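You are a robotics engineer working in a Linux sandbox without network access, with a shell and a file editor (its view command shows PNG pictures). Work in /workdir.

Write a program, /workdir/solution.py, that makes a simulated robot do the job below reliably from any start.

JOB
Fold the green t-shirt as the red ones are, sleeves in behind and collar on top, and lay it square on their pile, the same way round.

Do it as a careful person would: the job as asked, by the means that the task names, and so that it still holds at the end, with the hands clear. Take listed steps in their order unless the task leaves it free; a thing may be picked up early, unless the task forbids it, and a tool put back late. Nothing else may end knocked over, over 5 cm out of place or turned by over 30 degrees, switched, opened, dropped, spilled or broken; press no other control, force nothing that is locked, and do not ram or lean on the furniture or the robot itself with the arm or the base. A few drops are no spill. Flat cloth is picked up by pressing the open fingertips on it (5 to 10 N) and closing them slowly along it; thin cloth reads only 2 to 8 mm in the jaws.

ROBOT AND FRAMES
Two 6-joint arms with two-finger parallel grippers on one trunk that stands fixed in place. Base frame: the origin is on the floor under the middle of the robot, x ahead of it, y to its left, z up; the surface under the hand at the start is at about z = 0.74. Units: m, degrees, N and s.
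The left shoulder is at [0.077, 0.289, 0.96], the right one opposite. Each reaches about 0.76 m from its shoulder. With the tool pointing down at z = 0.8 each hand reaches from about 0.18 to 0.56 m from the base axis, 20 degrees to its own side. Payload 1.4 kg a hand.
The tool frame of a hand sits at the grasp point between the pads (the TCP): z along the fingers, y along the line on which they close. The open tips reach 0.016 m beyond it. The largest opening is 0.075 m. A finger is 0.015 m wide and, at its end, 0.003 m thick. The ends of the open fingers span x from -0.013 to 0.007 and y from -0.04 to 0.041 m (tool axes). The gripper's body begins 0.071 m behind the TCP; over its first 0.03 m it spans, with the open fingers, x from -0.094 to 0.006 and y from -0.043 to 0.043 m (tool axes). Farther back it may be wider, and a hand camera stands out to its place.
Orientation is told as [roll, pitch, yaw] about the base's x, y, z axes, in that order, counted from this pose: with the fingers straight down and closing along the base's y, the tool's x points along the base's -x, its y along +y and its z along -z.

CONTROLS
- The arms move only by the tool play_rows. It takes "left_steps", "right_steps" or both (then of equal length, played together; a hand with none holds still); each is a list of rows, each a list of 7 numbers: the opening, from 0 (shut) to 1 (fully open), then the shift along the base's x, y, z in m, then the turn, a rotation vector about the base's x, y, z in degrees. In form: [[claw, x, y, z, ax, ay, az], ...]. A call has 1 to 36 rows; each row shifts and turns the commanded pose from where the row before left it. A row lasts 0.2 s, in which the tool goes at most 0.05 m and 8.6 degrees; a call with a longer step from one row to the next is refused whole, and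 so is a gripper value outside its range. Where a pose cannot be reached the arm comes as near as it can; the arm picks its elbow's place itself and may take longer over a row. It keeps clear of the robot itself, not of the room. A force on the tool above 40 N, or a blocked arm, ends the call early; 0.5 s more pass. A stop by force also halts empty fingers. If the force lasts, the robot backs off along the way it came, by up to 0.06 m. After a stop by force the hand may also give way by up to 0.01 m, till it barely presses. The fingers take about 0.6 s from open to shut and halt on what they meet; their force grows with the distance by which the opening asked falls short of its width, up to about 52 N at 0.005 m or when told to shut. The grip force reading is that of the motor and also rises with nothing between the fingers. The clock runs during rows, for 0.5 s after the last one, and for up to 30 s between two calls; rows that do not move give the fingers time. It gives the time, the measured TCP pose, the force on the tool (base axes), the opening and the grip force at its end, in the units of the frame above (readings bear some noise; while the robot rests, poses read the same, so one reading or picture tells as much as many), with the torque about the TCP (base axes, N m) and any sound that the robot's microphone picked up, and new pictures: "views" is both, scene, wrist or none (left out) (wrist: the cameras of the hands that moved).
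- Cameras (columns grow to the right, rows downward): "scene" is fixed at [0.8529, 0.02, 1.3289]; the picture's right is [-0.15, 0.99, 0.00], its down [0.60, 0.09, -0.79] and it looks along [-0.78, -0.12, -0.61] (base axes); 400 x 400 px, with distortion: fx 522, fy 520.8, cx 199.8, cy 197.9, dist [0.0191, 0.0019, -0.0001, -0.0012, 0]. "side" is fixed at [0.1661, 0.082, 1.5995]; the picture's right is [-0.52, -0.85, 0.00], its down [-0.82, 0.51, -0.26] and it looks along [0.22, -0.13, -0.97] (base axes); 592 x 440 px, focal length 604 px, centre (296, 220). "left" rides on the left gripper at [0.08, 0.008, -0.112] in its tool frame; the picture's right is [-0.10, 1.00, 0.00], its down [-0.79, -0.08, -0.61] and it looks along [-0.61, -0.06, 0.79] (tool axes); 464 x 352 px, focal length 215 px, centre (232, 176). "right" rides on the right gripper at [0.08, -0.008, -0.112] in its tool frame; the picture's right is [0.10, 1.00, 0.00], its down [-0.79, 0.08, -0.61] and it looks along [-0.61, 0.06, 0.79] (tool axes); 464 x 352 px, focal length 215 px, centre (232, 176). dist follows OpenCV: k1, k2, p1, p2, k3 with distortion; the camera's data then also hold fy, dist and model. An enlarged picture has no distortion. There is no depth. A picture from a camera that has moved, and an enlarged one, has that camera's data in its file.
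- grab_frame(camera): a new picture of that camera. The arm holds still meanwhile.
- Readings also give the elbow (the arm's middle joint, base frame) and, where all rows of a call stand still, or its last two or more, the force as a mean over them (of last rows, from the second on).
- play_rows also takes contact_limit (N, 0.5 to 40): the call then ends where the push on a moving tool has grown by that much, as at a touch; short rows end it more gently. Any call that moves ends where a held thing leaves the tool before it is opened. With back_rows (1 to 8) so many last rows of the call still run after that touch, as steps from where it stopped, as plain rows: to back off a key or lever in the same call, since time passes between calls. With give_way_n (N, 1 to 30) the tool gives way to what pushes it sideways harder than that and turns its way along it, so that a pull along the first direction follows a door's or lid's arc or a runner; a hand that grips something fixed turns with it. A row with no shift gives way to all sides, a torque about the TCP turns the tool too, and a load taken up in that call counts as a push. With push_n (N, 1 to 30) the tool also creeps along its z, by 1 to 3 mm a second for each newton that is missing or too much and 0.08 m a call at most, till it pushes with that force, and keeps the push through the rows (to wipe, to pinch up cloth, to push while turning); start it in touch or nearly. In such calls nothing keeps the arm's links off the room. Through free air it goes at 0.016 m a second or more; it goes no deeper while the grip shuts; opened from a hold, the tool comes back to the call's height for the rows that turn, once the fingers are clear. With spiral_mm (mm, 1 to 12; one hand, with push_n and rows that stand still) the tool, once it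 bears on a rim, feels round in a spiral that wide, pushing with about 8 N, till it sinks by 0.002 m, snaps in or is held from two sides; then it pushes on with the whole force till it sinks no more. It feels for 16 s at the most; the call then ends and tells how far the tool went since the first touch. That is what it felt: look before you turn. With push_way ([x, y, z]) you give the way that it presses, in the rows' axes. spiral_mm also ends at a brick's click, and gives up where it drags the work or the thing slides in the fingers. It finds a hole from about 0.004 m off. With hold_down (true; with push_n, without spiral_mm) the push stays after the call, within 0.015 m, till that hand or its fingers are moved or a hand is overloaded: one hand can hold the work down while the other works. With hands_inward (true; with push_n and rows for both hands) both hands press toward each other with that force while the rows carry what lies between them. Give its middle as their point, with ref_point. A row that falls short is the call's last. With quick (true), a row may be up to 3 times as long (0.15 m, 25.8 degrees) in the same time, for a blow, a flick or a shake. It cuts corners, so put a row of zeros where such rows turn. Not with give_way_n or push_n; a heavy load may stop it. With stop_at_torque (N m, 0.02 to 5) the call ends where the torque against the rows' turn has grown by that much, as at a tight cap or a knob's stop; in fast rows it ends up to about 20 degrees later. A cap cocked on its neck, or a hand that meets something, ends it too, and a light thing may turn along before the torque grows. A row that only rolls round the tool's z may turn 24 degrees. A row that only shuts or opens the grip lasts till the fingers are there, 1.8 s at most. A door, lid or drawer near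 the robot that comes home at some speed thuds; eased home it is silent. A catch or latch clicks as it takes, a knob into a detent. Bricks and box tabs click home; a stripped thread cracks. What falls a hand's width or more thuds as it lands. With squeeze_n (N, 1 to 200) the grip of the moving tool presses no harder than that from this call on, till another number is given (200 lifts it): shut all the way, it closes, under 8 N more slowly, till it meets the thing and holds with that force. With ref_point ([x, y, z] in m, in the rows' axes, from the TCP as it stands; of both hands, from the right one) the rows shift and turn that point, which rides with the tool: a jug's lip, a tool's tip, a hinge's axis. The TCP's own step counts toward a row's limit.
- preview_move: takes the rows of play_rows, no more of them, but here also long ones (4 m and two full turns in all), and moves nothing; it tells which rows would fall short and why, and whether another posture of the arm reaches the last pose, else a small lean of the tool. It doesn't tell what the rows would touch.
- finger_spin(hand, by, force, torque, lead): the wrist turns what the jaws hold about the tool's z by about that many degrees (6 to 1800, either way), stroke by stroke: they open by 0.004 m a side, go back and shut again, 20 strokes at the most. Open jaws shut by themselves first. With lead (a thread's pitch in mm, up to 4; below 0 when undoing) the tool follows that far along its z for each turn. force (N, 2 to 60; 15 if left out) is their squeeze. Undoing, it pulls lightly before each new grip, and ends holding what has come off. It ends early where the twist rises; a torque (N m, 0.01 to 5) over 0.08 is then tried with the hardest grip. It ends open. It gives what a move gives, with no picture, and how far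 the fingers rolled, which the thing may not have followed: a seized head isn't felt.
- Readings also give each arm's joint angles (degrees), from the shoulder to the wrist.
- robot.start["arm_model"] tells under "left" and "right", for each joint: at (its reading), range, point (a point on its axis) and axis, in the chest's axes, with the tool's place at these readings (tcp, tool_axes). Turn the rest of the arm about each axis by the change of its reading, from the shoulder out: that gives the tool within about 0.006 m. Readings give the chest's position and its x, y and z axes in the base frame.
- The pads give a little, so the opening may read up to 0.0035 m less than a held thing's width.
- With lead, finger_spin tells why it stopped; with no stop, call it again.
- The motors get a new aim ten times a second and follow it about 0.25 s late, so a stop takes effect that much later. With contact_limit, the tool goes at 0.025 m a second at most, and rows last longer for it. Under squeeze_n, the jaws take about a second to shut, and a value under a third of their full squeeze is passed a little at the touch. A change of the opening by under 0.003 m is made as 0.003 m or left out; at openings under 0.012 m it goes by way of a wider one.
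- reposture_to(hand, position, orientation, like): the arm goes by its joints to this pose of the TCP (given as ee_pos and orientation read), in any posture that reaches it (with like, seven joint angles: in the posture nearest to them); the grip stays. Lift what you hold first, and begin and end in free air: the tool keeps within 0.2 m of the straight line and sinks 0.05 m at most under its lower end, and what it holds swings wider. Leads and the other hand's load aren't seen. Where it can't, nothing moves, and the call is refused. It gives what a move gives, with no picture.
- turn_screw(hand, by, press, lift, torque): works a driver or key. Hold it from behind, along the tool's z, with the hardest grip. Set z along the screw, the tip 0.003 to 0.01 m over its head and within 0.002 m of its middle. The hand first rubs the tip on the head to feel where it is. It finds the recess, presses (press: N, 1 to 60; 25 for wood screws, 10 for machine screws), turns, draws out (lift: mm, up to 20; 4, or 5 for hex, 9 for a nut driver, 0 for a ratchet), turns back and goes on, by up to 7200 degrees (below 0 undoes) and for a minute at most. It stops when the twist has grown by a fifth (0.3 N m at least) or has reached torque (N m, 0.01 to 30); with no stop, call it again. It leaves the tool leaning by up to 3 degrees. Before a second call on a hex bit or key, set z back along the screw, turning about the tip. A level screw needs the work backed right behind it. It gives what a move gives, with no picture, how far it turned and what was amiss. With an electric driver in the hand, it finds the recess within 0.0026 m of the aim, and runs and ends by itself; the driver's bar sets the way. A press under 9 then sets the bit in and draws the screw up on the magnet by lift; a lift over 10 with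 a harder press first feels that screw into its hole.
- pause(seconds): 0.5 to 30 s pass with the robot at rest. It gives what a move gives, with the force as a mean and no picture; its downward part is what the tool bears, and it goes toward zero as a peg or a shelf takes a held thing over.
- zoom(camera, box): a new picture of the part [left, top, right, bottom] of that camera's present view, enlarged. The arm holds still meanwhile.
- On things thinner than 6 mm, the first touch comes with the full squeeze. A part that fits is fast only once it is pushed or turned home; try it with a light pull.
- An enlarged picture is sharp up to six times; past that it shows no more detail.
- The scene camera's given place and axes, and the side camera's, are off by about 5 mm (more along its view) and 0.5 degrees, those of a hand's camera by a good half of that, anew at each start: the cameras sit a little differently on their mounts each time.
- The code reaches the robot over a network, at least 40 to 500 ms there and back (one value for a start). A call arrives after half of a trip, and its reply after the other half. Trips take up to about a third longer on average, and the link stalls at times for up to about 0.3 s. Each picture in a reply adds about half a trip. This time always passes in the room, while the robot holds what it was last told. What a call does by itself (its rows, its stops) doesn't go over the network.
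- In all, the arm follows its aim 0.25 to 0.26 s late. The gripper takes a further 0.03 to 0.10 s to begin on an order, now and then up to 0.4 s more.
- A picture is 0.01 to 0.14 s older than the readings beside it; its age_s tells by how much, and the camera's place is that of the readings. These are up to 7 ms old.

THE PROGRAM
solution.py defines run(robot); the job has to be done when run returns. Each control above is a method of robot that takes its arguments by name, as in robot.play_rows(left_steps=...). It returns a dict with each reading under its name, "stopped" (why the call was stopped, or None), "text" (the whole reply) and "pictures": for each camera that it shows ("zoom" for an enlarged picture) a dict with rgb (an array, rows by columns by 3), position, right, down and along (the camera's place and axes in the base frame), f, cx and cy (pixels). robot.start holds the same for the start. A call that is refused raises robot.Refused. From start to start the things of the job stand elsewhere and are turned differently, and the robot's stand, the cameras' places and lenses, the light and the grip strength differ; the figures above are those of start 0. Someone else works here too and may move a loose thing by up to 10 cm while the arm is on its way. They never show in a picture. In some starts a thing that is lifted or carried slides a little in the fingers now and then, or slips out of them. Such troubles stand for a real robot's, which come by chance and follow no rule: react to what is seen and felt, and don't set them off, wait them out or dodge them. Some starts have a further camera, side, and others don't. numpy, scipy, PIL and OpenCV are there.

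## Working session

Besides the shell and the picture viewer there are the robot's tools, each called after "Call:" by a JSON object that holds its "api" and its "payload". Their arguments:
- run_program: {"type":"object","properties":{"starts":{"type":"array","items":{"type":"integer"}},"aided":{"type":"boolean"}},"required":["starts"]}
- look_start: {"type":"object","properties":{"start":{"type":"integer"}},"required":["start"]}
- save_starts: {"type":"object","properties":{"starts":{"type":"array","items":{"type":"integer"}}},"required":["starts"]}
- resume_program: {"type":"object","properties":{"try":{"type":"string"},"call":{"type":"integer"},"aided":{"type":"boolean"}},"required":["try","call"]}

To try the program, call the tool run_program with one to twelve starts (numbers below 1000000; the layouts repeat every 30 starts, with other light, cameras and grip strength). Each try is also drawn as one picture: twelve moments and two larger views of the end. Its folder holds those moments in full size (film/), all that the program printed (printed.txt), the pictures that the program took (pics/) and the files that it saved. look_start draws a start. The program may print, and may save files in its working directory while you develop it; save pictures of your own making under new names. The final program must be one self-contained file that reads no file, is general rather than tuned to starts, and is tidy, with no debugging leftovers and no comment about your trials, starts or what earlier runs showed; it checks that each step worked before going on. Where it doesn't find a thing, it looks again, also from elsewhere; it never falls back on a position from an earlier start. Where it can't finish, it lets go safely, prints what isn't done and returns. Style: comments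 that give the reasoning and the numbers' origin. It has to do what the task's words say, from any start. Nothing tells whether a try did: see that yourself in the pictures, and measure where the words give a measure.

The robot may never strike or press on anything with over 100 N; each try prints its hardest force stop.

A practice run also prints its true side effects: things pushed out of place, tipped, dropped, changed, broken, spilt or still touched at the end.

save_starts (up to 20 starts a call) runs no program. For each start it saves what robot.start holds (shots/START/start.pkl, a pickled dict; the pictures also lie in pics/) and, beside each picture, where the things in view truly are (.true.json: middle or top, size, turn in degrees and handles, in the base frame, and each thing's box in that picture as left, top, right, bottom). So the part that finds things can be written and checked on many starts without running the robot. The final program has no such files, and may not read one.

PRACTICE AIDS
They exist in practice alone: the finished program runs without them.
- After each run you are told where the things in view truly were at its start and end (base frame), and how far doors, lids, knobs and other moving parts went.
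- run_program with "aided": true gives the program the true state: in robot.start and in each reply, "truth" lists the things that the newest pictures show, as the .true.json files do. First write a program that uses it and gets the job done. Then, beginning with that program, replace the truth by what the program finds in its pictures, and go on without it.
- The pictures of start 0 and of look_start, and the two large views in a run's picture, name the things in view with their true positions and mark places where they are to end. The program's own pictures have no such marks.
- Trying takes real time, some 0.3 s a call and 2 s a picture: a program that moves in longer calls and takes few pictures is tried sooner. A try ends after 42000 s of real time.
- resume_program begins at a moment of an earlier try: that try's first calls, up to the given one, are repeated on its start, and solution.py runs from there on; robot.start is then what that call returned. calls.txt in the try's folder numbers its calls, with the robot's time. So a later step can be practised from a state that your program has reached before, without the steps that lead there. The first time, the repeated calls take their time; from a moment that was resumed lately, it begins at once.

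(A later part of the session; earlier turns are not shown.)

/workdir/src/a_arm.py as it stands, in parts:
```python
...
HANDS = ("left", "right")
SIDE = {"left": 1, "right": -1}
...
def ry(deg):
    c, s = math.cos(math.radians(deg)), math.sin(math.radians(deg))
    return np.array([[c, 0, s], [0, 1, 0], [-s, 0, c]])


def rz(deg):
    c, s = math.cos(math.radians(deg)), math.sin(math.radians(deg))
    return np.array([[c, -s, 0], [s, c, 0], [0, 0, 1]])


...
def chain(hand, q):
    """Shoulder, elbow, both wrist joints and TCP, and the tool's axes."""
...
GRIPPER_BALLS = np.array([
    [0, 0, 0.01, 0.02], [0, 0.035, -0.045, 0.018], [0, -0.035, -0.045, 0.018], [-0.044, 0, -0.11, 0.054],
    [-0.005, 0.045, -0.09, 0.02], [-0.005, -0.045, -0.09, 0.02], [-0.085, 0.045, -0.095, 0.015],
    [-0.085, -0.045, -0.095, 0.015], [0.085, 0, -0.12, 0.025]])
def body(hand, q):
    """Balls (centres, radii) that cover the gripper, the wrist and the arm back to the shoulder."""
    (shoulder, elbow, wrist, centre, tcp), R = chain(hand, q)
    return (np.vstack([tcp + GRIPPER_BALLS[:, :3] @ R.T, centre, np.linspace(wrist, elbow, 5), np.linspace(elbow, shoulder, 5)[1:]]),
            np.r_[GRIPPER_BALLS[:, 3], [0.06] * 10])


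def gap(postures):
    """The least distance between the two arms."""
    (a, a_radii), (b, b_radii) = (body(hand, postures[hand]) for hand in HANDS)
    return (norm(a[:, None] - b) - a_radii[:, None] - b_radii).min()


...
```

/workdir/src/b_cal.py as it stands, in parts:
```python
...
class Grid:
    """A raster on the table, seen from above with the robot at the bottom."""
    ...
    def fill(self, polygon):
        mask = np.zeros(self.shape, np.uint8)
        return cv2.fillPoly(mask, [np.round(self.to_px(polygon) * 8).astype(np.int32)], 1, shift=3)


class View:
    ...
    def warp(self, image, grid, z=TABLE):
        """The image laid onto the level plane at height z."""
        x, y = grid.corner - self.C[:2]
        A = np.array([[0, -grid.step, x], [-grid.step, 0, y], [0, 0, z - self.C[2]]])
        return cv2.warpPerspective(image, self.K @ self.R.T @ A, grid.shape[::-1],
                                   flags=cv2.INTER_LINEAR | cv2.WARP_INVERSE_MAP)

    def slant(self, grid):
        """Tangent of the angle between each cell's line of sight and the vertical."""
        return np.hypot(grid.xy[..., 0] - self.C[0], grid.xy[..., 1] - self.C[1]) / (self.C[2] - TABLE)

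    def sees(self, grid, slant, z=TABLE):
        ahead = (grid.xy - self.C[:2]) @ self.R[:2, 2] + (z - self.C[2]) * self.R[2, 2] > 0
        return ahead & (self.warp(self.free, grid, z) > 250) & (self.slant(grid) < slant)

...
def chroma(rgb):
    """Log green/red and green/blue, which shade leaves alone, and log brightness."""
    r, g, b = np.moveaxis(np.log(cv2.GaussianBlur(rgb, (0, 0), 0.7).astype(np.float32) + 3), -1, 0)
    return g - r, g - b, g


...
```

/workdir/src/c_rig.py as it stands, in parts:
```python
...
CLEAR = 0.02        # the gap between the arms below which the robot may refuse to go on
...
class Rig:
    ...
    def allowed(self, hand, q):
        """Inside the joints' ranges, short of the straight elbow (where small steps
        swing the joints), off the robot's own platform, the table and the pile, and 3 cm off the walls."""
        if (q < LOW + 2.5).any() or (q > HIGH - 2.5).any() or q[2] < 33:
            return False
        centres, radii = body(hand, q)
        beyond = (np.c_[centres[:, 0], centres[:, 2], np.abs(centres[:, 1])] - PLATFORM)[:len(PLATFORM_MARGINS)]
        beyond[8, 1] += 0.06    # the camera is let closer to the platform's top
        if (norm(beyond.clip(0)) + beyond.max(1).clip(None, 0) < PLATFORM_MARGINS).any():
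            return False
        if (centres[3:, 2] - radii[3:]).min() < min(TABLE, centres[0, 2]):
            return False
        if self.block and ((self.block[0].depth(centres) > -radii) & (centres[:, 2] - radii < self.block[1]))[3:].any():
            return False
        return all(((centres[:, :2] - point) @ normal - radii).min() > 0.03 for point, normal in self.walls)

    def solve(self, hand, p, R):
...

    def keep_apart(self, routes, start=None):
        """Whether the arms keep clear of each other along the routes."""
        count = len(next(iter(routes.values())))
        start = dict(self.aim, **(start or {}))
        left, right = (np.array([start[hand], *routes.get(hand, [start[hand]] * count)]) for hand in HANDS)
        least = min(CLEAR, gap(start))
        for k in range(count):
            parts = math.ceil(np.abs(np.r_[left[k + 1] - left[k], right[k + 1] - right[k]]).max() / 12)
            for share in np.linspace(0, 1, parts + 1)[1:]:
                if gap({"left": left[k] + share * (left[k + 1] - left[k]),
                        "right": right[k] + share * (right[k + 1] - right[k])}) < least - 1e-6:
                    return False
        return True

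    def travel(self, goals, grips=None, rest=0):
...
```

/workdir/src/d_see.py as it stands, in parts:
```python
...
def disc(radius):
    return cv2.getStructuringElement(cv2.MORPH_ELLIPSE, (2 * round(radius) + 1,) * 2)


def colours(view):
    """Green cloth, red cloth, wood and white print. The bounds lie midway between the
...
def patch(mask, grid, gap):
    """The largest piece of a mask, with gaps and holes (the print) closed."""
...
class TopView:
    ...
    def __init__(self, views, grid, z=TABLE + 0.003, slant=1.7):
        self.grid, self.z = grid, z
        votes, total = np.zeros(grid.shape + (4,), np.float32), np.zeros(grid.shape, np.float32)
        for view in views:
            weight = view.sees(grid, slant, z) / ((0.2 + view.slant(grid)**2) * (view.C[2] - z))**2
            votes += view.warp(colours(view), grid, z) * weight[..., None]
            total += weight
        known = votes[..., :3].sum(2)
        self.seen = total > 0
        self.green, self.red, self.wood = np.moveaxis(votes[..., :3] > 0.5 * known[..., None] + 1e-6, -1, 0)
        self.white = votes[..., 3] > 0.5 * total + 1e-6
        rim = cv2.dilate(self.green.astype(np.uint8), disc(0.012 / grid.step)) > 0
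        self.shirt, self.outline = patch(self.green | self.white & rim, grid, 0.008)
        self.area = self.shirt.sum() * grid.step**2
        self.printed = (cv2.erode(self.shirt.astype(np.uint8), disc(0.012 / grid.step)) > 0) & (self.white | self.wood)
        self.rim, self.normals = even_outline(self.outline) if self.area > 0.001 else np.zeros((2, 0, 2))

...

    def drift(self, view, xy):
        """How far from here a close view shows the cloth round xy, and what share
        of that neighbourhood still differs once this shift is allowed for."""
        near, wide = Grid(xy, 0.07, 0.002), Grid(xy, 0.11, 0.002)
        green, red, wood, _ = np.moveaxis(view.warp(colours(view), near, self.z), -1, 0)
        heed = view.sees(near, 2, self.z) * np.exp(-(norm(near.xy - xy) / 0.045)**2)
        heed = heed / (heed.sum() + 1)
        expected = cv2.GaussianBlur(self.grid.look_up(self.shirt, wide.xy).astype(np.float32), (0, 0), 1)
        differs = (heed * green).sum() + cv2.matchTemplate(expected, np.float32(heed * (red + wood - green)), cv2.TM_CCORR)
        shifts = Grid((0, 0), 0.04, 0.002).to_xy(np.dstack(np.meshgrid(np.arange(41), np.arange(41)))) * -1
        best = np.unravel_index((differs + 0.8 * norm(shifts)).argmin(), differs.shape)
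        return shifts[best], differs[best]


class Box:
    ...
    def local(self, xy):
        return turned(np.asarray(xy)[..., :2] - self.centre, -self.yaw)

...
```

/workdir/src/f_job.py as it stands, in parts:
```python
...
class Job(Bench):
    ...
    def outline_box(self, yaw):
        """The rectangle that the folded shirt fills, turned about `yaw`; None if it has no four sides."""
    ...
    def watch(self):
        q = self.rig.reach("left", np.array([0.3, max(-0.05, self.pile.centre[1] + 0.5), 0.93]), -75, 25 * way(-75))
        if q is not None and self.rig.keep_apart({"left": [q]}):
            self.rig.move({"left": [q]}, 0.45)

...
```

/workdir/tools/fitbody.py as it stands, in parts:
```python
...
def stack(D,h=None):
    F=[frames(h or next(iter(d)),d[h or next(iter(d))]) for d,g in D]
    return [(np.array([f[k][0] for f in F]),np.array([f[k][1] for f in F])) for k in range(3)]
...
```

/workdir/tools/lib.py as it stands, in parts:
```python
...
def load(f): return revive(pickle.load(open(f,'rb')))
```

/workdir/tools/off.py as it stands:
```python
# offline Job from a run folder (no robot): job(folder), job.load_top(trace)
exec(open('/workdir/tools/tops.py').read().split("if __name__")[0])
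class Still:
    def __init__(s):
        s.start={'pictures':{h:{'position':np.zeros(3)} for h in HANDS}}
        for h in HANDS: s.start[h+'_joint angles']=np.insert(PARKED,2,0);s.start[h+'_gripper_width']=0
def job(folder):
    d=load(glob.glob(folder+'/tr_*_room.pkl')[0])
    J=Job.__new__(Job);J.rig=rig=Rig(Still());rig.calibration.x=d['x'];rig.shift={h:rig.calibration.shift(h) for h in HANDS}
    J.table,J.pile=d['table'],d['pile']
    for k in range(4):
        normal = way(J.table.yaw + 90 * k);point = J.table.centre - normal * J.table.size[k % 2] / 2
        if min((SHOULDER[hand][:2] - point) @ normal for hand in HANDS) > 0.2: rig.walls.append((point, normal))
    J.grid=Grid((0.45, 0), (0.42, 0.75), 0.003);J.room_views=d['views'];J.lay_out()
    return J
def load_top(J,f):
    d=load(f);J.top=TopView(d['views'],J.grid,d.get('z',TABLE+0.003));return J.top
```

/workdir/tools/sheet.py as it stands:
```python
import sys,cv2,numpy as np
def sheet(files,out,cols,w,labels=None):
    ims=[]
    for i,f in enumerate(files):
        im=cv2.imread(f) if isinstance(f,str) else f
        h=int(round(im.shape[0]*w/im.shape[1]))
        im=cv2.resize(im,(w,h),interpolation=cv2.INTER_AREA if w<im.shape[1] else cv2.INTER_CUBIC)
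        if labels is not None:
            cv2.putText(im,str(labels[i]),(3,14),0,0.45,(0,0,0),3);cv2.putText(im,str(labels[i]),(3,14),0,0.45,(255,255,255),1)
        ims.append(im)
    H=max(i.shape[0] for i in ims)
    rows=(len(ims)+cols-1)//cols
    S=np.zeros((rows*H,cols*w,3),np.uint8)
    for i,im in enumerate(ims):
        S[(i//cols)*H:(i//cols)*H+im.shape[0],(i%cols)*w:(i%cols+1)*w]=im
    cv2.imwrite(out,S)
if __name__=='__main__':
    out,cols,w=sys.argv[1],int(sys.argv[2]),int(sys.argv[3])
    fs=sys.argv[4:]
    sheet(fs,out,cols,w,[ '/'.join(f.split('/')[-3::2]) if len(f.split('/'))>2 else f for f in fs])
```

```bash
cd /workdir; cp -r src old/src_018; python3 - <<'E'
import re
def sub(f,a,b,n=1):
    s=open(f).read();assert s.count(a)>=1,(f,a);assert n!=1 or s.count(a)==1,(f,a,s.count(a));open(f,'w').write(s.replace(a,b))
A,C,D,W,F='src/a_arm.py','src/c_rig.py','src/d_see.py','src/e_work.py','src/f_job.py'
sub(A,'''    """Balls (centres, radii) that cover the gripper, the wrist and the arm back to the shoulder."""
    (shoulder, elbow, wrist, centre, tcp), R = chain(hand, q)
    return (np.vstack([tcp + GRIPPER_BALLS[:, :3] @ R.T, centre, np.linspace(wrist, elbow, 5), np.linspace(elbow, shoulder, 5)[1:]]),
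            np.r_[GRIPPER_BALLS[:, 3], [0.06] * 10])''','''    """Balls (centres, radii) that cover the gripper, the wrist, the arm back to
    the shoulder and, last, the motor that stands out from the wrist."""
    (shoulder, elbow, wrist, centre, tcp), R = chain(hand, q)
    motor = centre + 0.065 * rz(-SIDE[hand] * q[0]) @ ry(q[1] + q[2] + q[3] - 90)[:, 2]
    arm = [centre, *np.linspace(wrist, elbow, 5), *np.linspace(elbow, shoulder, 5)[1:], motor]
    return np.vstack([tcp + GRIPPER_BALLS[:, :3] @ R.T, arm]), np.r_[GRIPPER_BALLS[:, 3], [0.06] * 10, 0.04]''')
sub(C,'''        return all(((centres[:, :2] - point) @ normal - radii).min() > 0.03 for point, normal in self.walls)
''','''        return self.off_walls(centres, radii) > 0.03

    def off_walls(self, centres, radii):
        return min((((centres[:, :2] - point) @ normal - radii).min() for point, normal in self.walls), default=1)
''')
sub(C,'''    def keep_apart(self, routes, start=None):
        """Whether the arms keep clear of each other along the routes."""
        count = len(next(iter(routes.values())))
        start = dict(self.aim, **(start or {}))
        left, right = (np.array([start[hand], *routes.get(hand, [start[hand]] * count)]) for hand in HANDS)
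        least = min(CLEAR, gap(start))
        for k in range(count):
            parts = math.ceil(np.abs(np.r_[left[k + 1] - left[k], right[k + 1] - right[k]]).max() / 12)
            for share in np.linspace(0, 1, parts + 1)[1:]:
                if gap({"left": left[k] + share * (left[k + 1] - left[k]),
                        "right": right[k] + share * (right[k + 1] - right[k])}) < least - 1e-6:
                    return False
        return True
''','''    def keep_clear(self, routes, start=None):
        """Whether the arms keep clear of each other and of the walls along the routes."""
        def room(both):
            return min(gap(dict(zip(HANDS, both))), *(self.off_walls(*body(*arm)) for arm in zip(HANDS, both)))
        count = len(next(iter(routes.values())))
        start = dict(self.aim, **(start or {}))
        knots = np.stack([[start[hand], *routes.get(hand, [start[hand]] * count)] for hand in HANDS], 1)
        least = min(CLEAR, room(knots[0]) - 1e-6)
        return all(room(both) >= least for a, b in zip(knots, knots[1:])
                   for both in np.linspace(a, b, math.ceil(np.abs(b - a).max() / 12) + 1)[1:])
''')
for f in (C,W,F): 
    s=open(f).read();open(f,'w').write(s.replace('keep_apart','keep_clear'))
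sub(D,'''        rim = cv2.dilate(self.green.astype(np.uint8), disc(0.012 / grid.step)) > 0
        self.shirt, self.outline = patch(self.green | self.white & rim, grid, 0.008)''','''        amid = cv2.morphologyEx(self.green.astype(np.uint8), cv2.MORPH_CLOSE, disc(0.03 / grid.step)) > 0
        self.shirt, self.outline = patch(self.green | self.white & amid, grid, 0.008)''')
sub(D,'''        self.grid, self.z = grid, z
''','''        self.views, self.grid, self.z = views, grid, z
''')
sub(D,'''    def drift(self, view, xy):''','''    def creases(self):
        """The area of sharp dark lines inside the outline, where one layer ends on another."""
        grid = Grid((self.rim.min(0) + self.rim.max(0)) / 2, np.ptp(self.rim, axis=0).max() / 2, 0.001)
        view = max(self.views, key=lambda v: (v.sees(grid, 1.7, self.z) / ((0.2 + v.slant(grid)**2) * (v.C[2] - self.z))**2).mean())
        green = (view.warp(colours(view)[..., 0], grid, self.z) > 0.9) & view.sees(grid, 3, self.z)
        light = view.warp(chroma(view.rgb)[2], grid, self.z)
        dark = cv2.morphologyEx(np.where(green, light, np.median(light[green])), cv2.MORPH_BLACKHAT, disc(10)) > 0.3
        plain = cv2.erode(grid.fill(self.outline), disc(10), borderValue=0) & cv2.erode(green.astype(np.uint8), disc(3))
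        return (dark * plain).sum() * grid.step**2

    def drift(self, view, xy):''')
E
cat > /tmp/p.py <<'E'
exec(open('/workdir/tools/off.py').read())
for tag in ('after_strip','after_half','end'):
  for s in (15,5,13,4,8,9,24,1):
    fs=sorted(glob.glob(f'/workdir/runs/018_start{s}/tr_*_{tag}.pkl'))
    if not fs: continue
    J=job(f'/workdir/runs/018_start{s}');J.grid=Grid((0.45,-0.2),(0.35,0.65),0.003);top=load_top(J,fs[-1])
    b=J.outline_box({'after_strip':-90,'after_half':90,'end':0}[tag]);P=top.grid.xy[top.printed];r=b.local(top.rim)
    print(tag,s,'crease %.1f'%(top.creases()*1e4),'print %.4f'%(len(P)*9e-6),b.local(P.mean(0)) if len(P) else '',b.size,round(b.yaw,1),'beyond',(-r.min(0)-b.size/2).round(3),(r.max(0)-b.size/2).round(3),'fill %.2f'%(top.area/np.prod(np.ptp(r,axis=0))))
E
cat tools/lib.py; python3 /tmp/p.py | grep -v '#'
```

```text
import os,glob,pickle,sys
os.environ['OPENBLAS_NUM_THREADS']='1'
for _f in sorted(glob.glob('/workdir/src/*.py')): exec(compile(open(_f).read(),_f,'exec'))
sys.path.insert(0,'/workdir/tools')
from sheet import sheet
np.set_printoptions(precision=3,suppress=True,linewidth=200)
def log(*a): print(*a)
def trace(*a,**k): pass
def revive(v):
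        d={k:revive(x) for k,x in v.items()}
        if '__cls__' in d:
            c=globals().get(d.pop('__cls__'))
            if c is None: return d
            o=c.__new__(c);o.__dict__.update(d)
            if c is Grid: o.xy=o.to_xy(np.dstack(np.meshgrid(np.arange(o.shape[1]),np.arange(o.shape[0])))).astype(np.float32)
            return o
        return d
    if isinstance(v,list): return [revive(x) for x in v]
    return v
def load(f): return revive(pickle.load(open(f,'rb')))
after_strip 15 crease 2.7 print 0.0000  [0.42  0.181] -91.8 beyond [0.002 0.007] [0.011 0.023] fill 0.86
after_strip 5 crease 3.4 print 0.0000  [0.423 0.182] -88.0 beyond [0.006 0.007] [0.008 0.017] fill 0.86
after_strip 13 crease 2.6 print 0.0000  [0.426 0.177] -89.3 beyond [0.003 0.003] [0.012 0.03 ] fill 0.84
after_strip 4 crease 0.9 print 0.0000  [0.42 0.18] -89.8 beyond [0.014 0.004] [0.009 0.008] fill 0.90
after_strip 8 crease 10.8 print 0.0000  [0.41  0.179] -89.7 beyond [0.002 0.004] [0.011 0.025] fill 0.87
after_strip 9 crease 15.6 print 0.0000  [0.412 0.186] -85.6 beyond [0.004 0.007] [0.008 0.005] fill 0.93
after_strip 24 crease 3.1 print 0.0000  [0.408 0.179] -90.6 beyond [0.007 0.003] [0.008 0.02 ] fill 0.88
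after_strip 1 crease 2.5 print 0.0000  [0.42  0.183] -88.8 beyond [0.007 0.006] [0.012 0.006] fill 0.91
after_half 15 crease 2.3 print 0.0039 [-0.029  0.023] [0.209 0.206] 86.5 beyond [0.003 0.002] [0.013 0.007] fill 0.87
after_half 5 crease 1.3 print 0.0042 [-0.022  0.015] [0.223 0.201] 85.3 beyond [0.004 0.005] [0.014 0.006] fill 0.87
after_half 13 crease 2.1 print 0.0046 [-0.02  0.01] [0.217 0.189] 86.9 beyond [0.005 0.014] [0.01  0.004] fill 0.87
after_half 4 crease 0.2 print 0.0046 [-0.024  0.   ] [0.228 0.186] 86.0 beyond [0.003 0.007] [0.013 0.004] fill 0.89
after_half 8 crease 9.6 print 0.0054 [-0.01   0.006] [0.194 0.211] 84.2 beyond [0.003 0.009] [0.011 0.004] fill 0.87
after_half 9 crease 13.2 print 0.0039 [-0.029  0.002] [0.183 0.201] 91.2 beyond [0.002 0.001] [0.011 0.003] fill 0.92
after_half 24 crease 7.8 print 0.0034 [-0.006  0.015] [0.171 0.193] 78.6 beyond [0.006 0.007] [0.005 0.002] fill 0.93
after_half 1 crease 17.8 print 0.0033 [-0.011  0.009] [0.168 0.191] 88.4 beyond [0.016 0.004] [0.005 0.007] fill 0.88
end 15 crease 0.3 print 0.0044 [-0.027  0.02 ] [0.218 0.201] 3.6 beyond [0.003 0.002] [0.01  0.003] fill 0.92
end 5 crease 0.2 print 0.0044 [-0.022 -0.   ] [0.214 0.187] 3.3 beyond [0.002 0.005] [0.011 0.004] fill 0.91
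end 13 crease 0.5 print 0.0045 [-0.027 -0.011] [0.208 0.187] 12.9 beyond [0.006 0.005] [0.013 0.002] fill 0.88
end 8 crease 6.8 print 0.0056 [-0.021 -0.004] [0.215 0.214] 11.1 beyond [0.003 0.013] [0.009 0.005] fill 0.85
end 9 crease 1.1 print 0.0048 [-0.017 -0.007] [0.209 0.19 ] 10.1 beyond [0.008 0.009] [0.007 0.003] fill 0.91
end 24 crease 1.9 print 0.0047 [-0.012 -0.009] [0.197 0.179] 16.3 beyond [0.009 0.015] [0.007 0.006] fill 0.85
end 1 crease 2.2 print 0.0044 [-0.028 -0.018] [0.201 0.193] 15.8 beyond [0.016 0.005] [0.007 0.003] fill 0.84
```

```bash
cd /workdir; python3 - <<'E'
exec(open('/workdir/tools/lib.py').read())
for s in (15,5,13,4):
  for tag in ('after_strip','after_half','end'):
    fs=sorted(glob.glob(f'/workdir/runs/018_start{s}/tr_*_{tag}.pkl'))
    if fs: print(s,tag,load(fs[-1])['truth'])
E
cat shots/0/pics/*scene.true.json | head -c 2500; ls runs/018_start5 | grep -v -E '^(tr_|s_)'
```

```text
15 after_strip {'name': 'green t-shirt', 'centre': [0.369, -0.012, 0.748], 'corners': [[0.272, 0.212, 0.75], [0.277, -0.212, 0.75], [0.452, -0.189, 0.748], [0.491, 0.206, 0.742]], 'top_z': 0.773, 'own_corners': [[0.366, 0.204, 0.747], [0.481, 0.209, 0.742], [0.428, -0.125, 0.761], [0.436, -0.125, 0.748]], 'lies_open': 0.55, 'neck': [0.348, -0.212, 0.742]}
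15 after_half {'name': 'green t-shirt', 'centre': [0.378, 0.138, 0.753], 'corners': [[0.271, 0.047, 0.749], [0.477, 0.047, 0.754], [0.493, 0.213, 0.742], [0.308, 0.267, 0.753]], 'top_z': 0.802, 'own_corners': [[0.368, 0.204, 0.746], [0.483, 0.214, 0.742], [0.449, 0.174, 0.745], [0.442, 0.153, 0.755]], 'lies_open': 0.3, 'neck': [0.377, 0.257, 0.742]}
15 end {'name': 'green t-shirt', 'centre': [0.399, -0.419, 0.792], 'corners': [[0.295, -0.329, 0.785], [0.321, -0.528, 0.792], [0.486, -0.526, 0.783], [0.514, -0.319, 0.774]], 'top_z': 0.811, 'own_corners': [[0.467, -0.398, 0.788], [0.488, -0.516, 0.783], [0.437, -0.481, 0.786], [0.425, -0.479, 0.798]], 'lies_open': 0.32, 'neck': [0.525, -0.391, 0.781]}
5 after_strip {'name': 'green t-shirt', 'centre': [0.355, -0.021, 0.748], 'corners': [[0.246, 0.186, 0.745], [0.27, -0.218, 0.753], [0.433, -0.205, 0.749], [0.458, 0.209, 0.756]], 'top_z': 0.778, 'own_corners': [[0.334, 0.201, 0.748], [0.458, 0.209, 0.756], [0.395, -0.134, 0.765], [0.419, -0.129, 0.745]], 'lies_open': 0.54, 'neck': [0.349, -0.22, 0.742]}
5 after_half {'name': 'green t-shirt', 'centre': [0.348, 0.134, 0.753], 'corners': [[0.251, 0.04, 0.754], [0.45, 0.037, 0.756], [0.462, 0.209, 0.751], [0.266, 0.264, 0.742]], 'top_z': 0.774, 'own_corners': [[0.335, 0.199, 0.746], [0.462, 0.209, 0.751], [0.37, 0.158, 0.745], [0.411, 0.168, 0.75]], 'lies_open': 0.32, 'neck': [0.346, 0.264, 0.742]}
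5 end {'name': 'green t-shirt', 'centre': [0.348, -0.572, 0.791], 'corners': [[0.243, -0.487, 0.788], [0.267, -0.676, 0.789], [0.455, -0.655, 0.8], [0.461, -0.482, 0.771]], 'top_z': 0.814, 'own_corners': [[0.414, -0.549, 0.787], [0.439, -0.668, 0.791], [0.376, -0.58, 0.786], [0.386, -0.634, 0.792]], 'lies_open': 0.3, 'neck': [0.466, -0.567, 0.768]}
13 after_strip {'name': 'green t-shirt', 'centre': [0.352, -0.017, 0.749], 'corners': [[0.287, -0.216, 0.751], [0.417, -0.222, 0.753], [0.468, 0.211, 0.75], [0.267, 0.209, 0.743]], 'top_z': 0.777, 'own_corners': [[0.329, 0.184, 0.746], [0.452, 0.208, 0.748], [0.391, -0.115, 0.766], [0.406, -0.11, 0.751]], 'lies_open': 0.52, 'neck': [0.366, -0.211, 0.742]}
13 after_half {'name': 'green t-shirt', 'centre': [0.35, 0.132, 0.754], 'corners': [[0.255, 0.042, 0.762], [0.45, 0.042, 0.753], [0.475, 0.214, 0.743], [0.279, 0.263, 0.752]], 'top_z': 0.786, 'own_corners': [[0.329, 0.184, 0.746], [0.454, 0.21, 0.747], [0.393, 0.105, 0.745], [0.4, 0.162, 0.752]], 'lies_open': 0.3, 'neck': [0.36, 0.263, 0.742]}
13 end {'name': 'green t-shirt', 'centre': [0.381, -0.559, 0.795], 'corners': [[0.277, -0.487, 0.795], [0.316, -0.661, 0.791], [0.508, -0.627, 0.802], [0.482, -0.477, 0.792]], 'top_z': 0.827, 'own_corners': [[0.437, -0.516, 0.787], [0.486, -0.61, 0.783], [0.369, -0.593, 0.791], [0.412, -0.61, 0.8]], 'lies_open': 0.28, 'neck': [0.499, -0.568, 0.783]}
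4 after_strip {'name': 'green t-shirt', 'centre': [0.358, -0.049, 0.748], 'corners': [[0.272, 0.167, 0.749], [0.278, -0.248, 0.746], [0.411, -0.259, 0.742], [0.45, 0.181, 0.742]], 'top_z': 0.78, 'own_corners': [[0.336, 0.167, 0.758], [0.435, 0.187, 0.749], [0.388, -0.161, 0.765], [0.419, -0.16, 0.745]], 'lies_open': 0.52, 'neck': [0.358, -0.246, 0.742]}
4 after_half {'name': 'green t-shirt', 'centre': [0.357, 0.108, 0.753], 'corners': [[0.253, 0.023, 0.765], [0.447, 0.006, 0.763], [0.421, 0.239, 0.746], [0.287, 0.243, 0.752]], 'top_z': 0.784, 'own_corners': [[0.339, 0.169, 0.751], [0.438, 0.187, 0.752], [0.397, 0.086, 0.745], [0.416, 0.15, 0.755]], 'lies_open': 0.3, 'neck': [0.376, 0.236, 0.742]}
{"time_s": 0.0, "things": [{"name": "green t-shirt", "centre": [0.445, 0.033, 0.767], "corners": [[0.327, 0.019, 0.742], [0.502, -0.09, 0.758], [0.547, 0.026, 0.746], [0.416, 0.17, 0.742]], "top_z": 0.816, "own_corners": [[0.434, 0.119, 0.742], [0.435, 0.077, 0.742], [0.497, -0.016, 0.741], [0.393, 0.094, 0.751]], "lies_open": 0.24, "neck": [0.438, 0.127, 0.743], "box": [153, 292, 363, 403]}, {"name": "folded red t-shirt", "centre": [0.41, -0.431, 0.771], "size": [0.189, 0.229, 0.021], "yaw": -89.0, "tilt": 0, "foot_top_z": [0.761, 0.782], "box": [-6, 239, 13, 279]}, {"name": "folded red t-shirt", "centre": [0.42, -0.427, 0.75], "size": [0.189, 0.229, 0.021], "yaw": -91.0, "tilt": 0, "foot_top_z": [0.738, 0.762], "box": [-6, 255, 19, 304]}]}calls.txt
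film
film.png
log.txt
pics
printed.txt
solution.py
```

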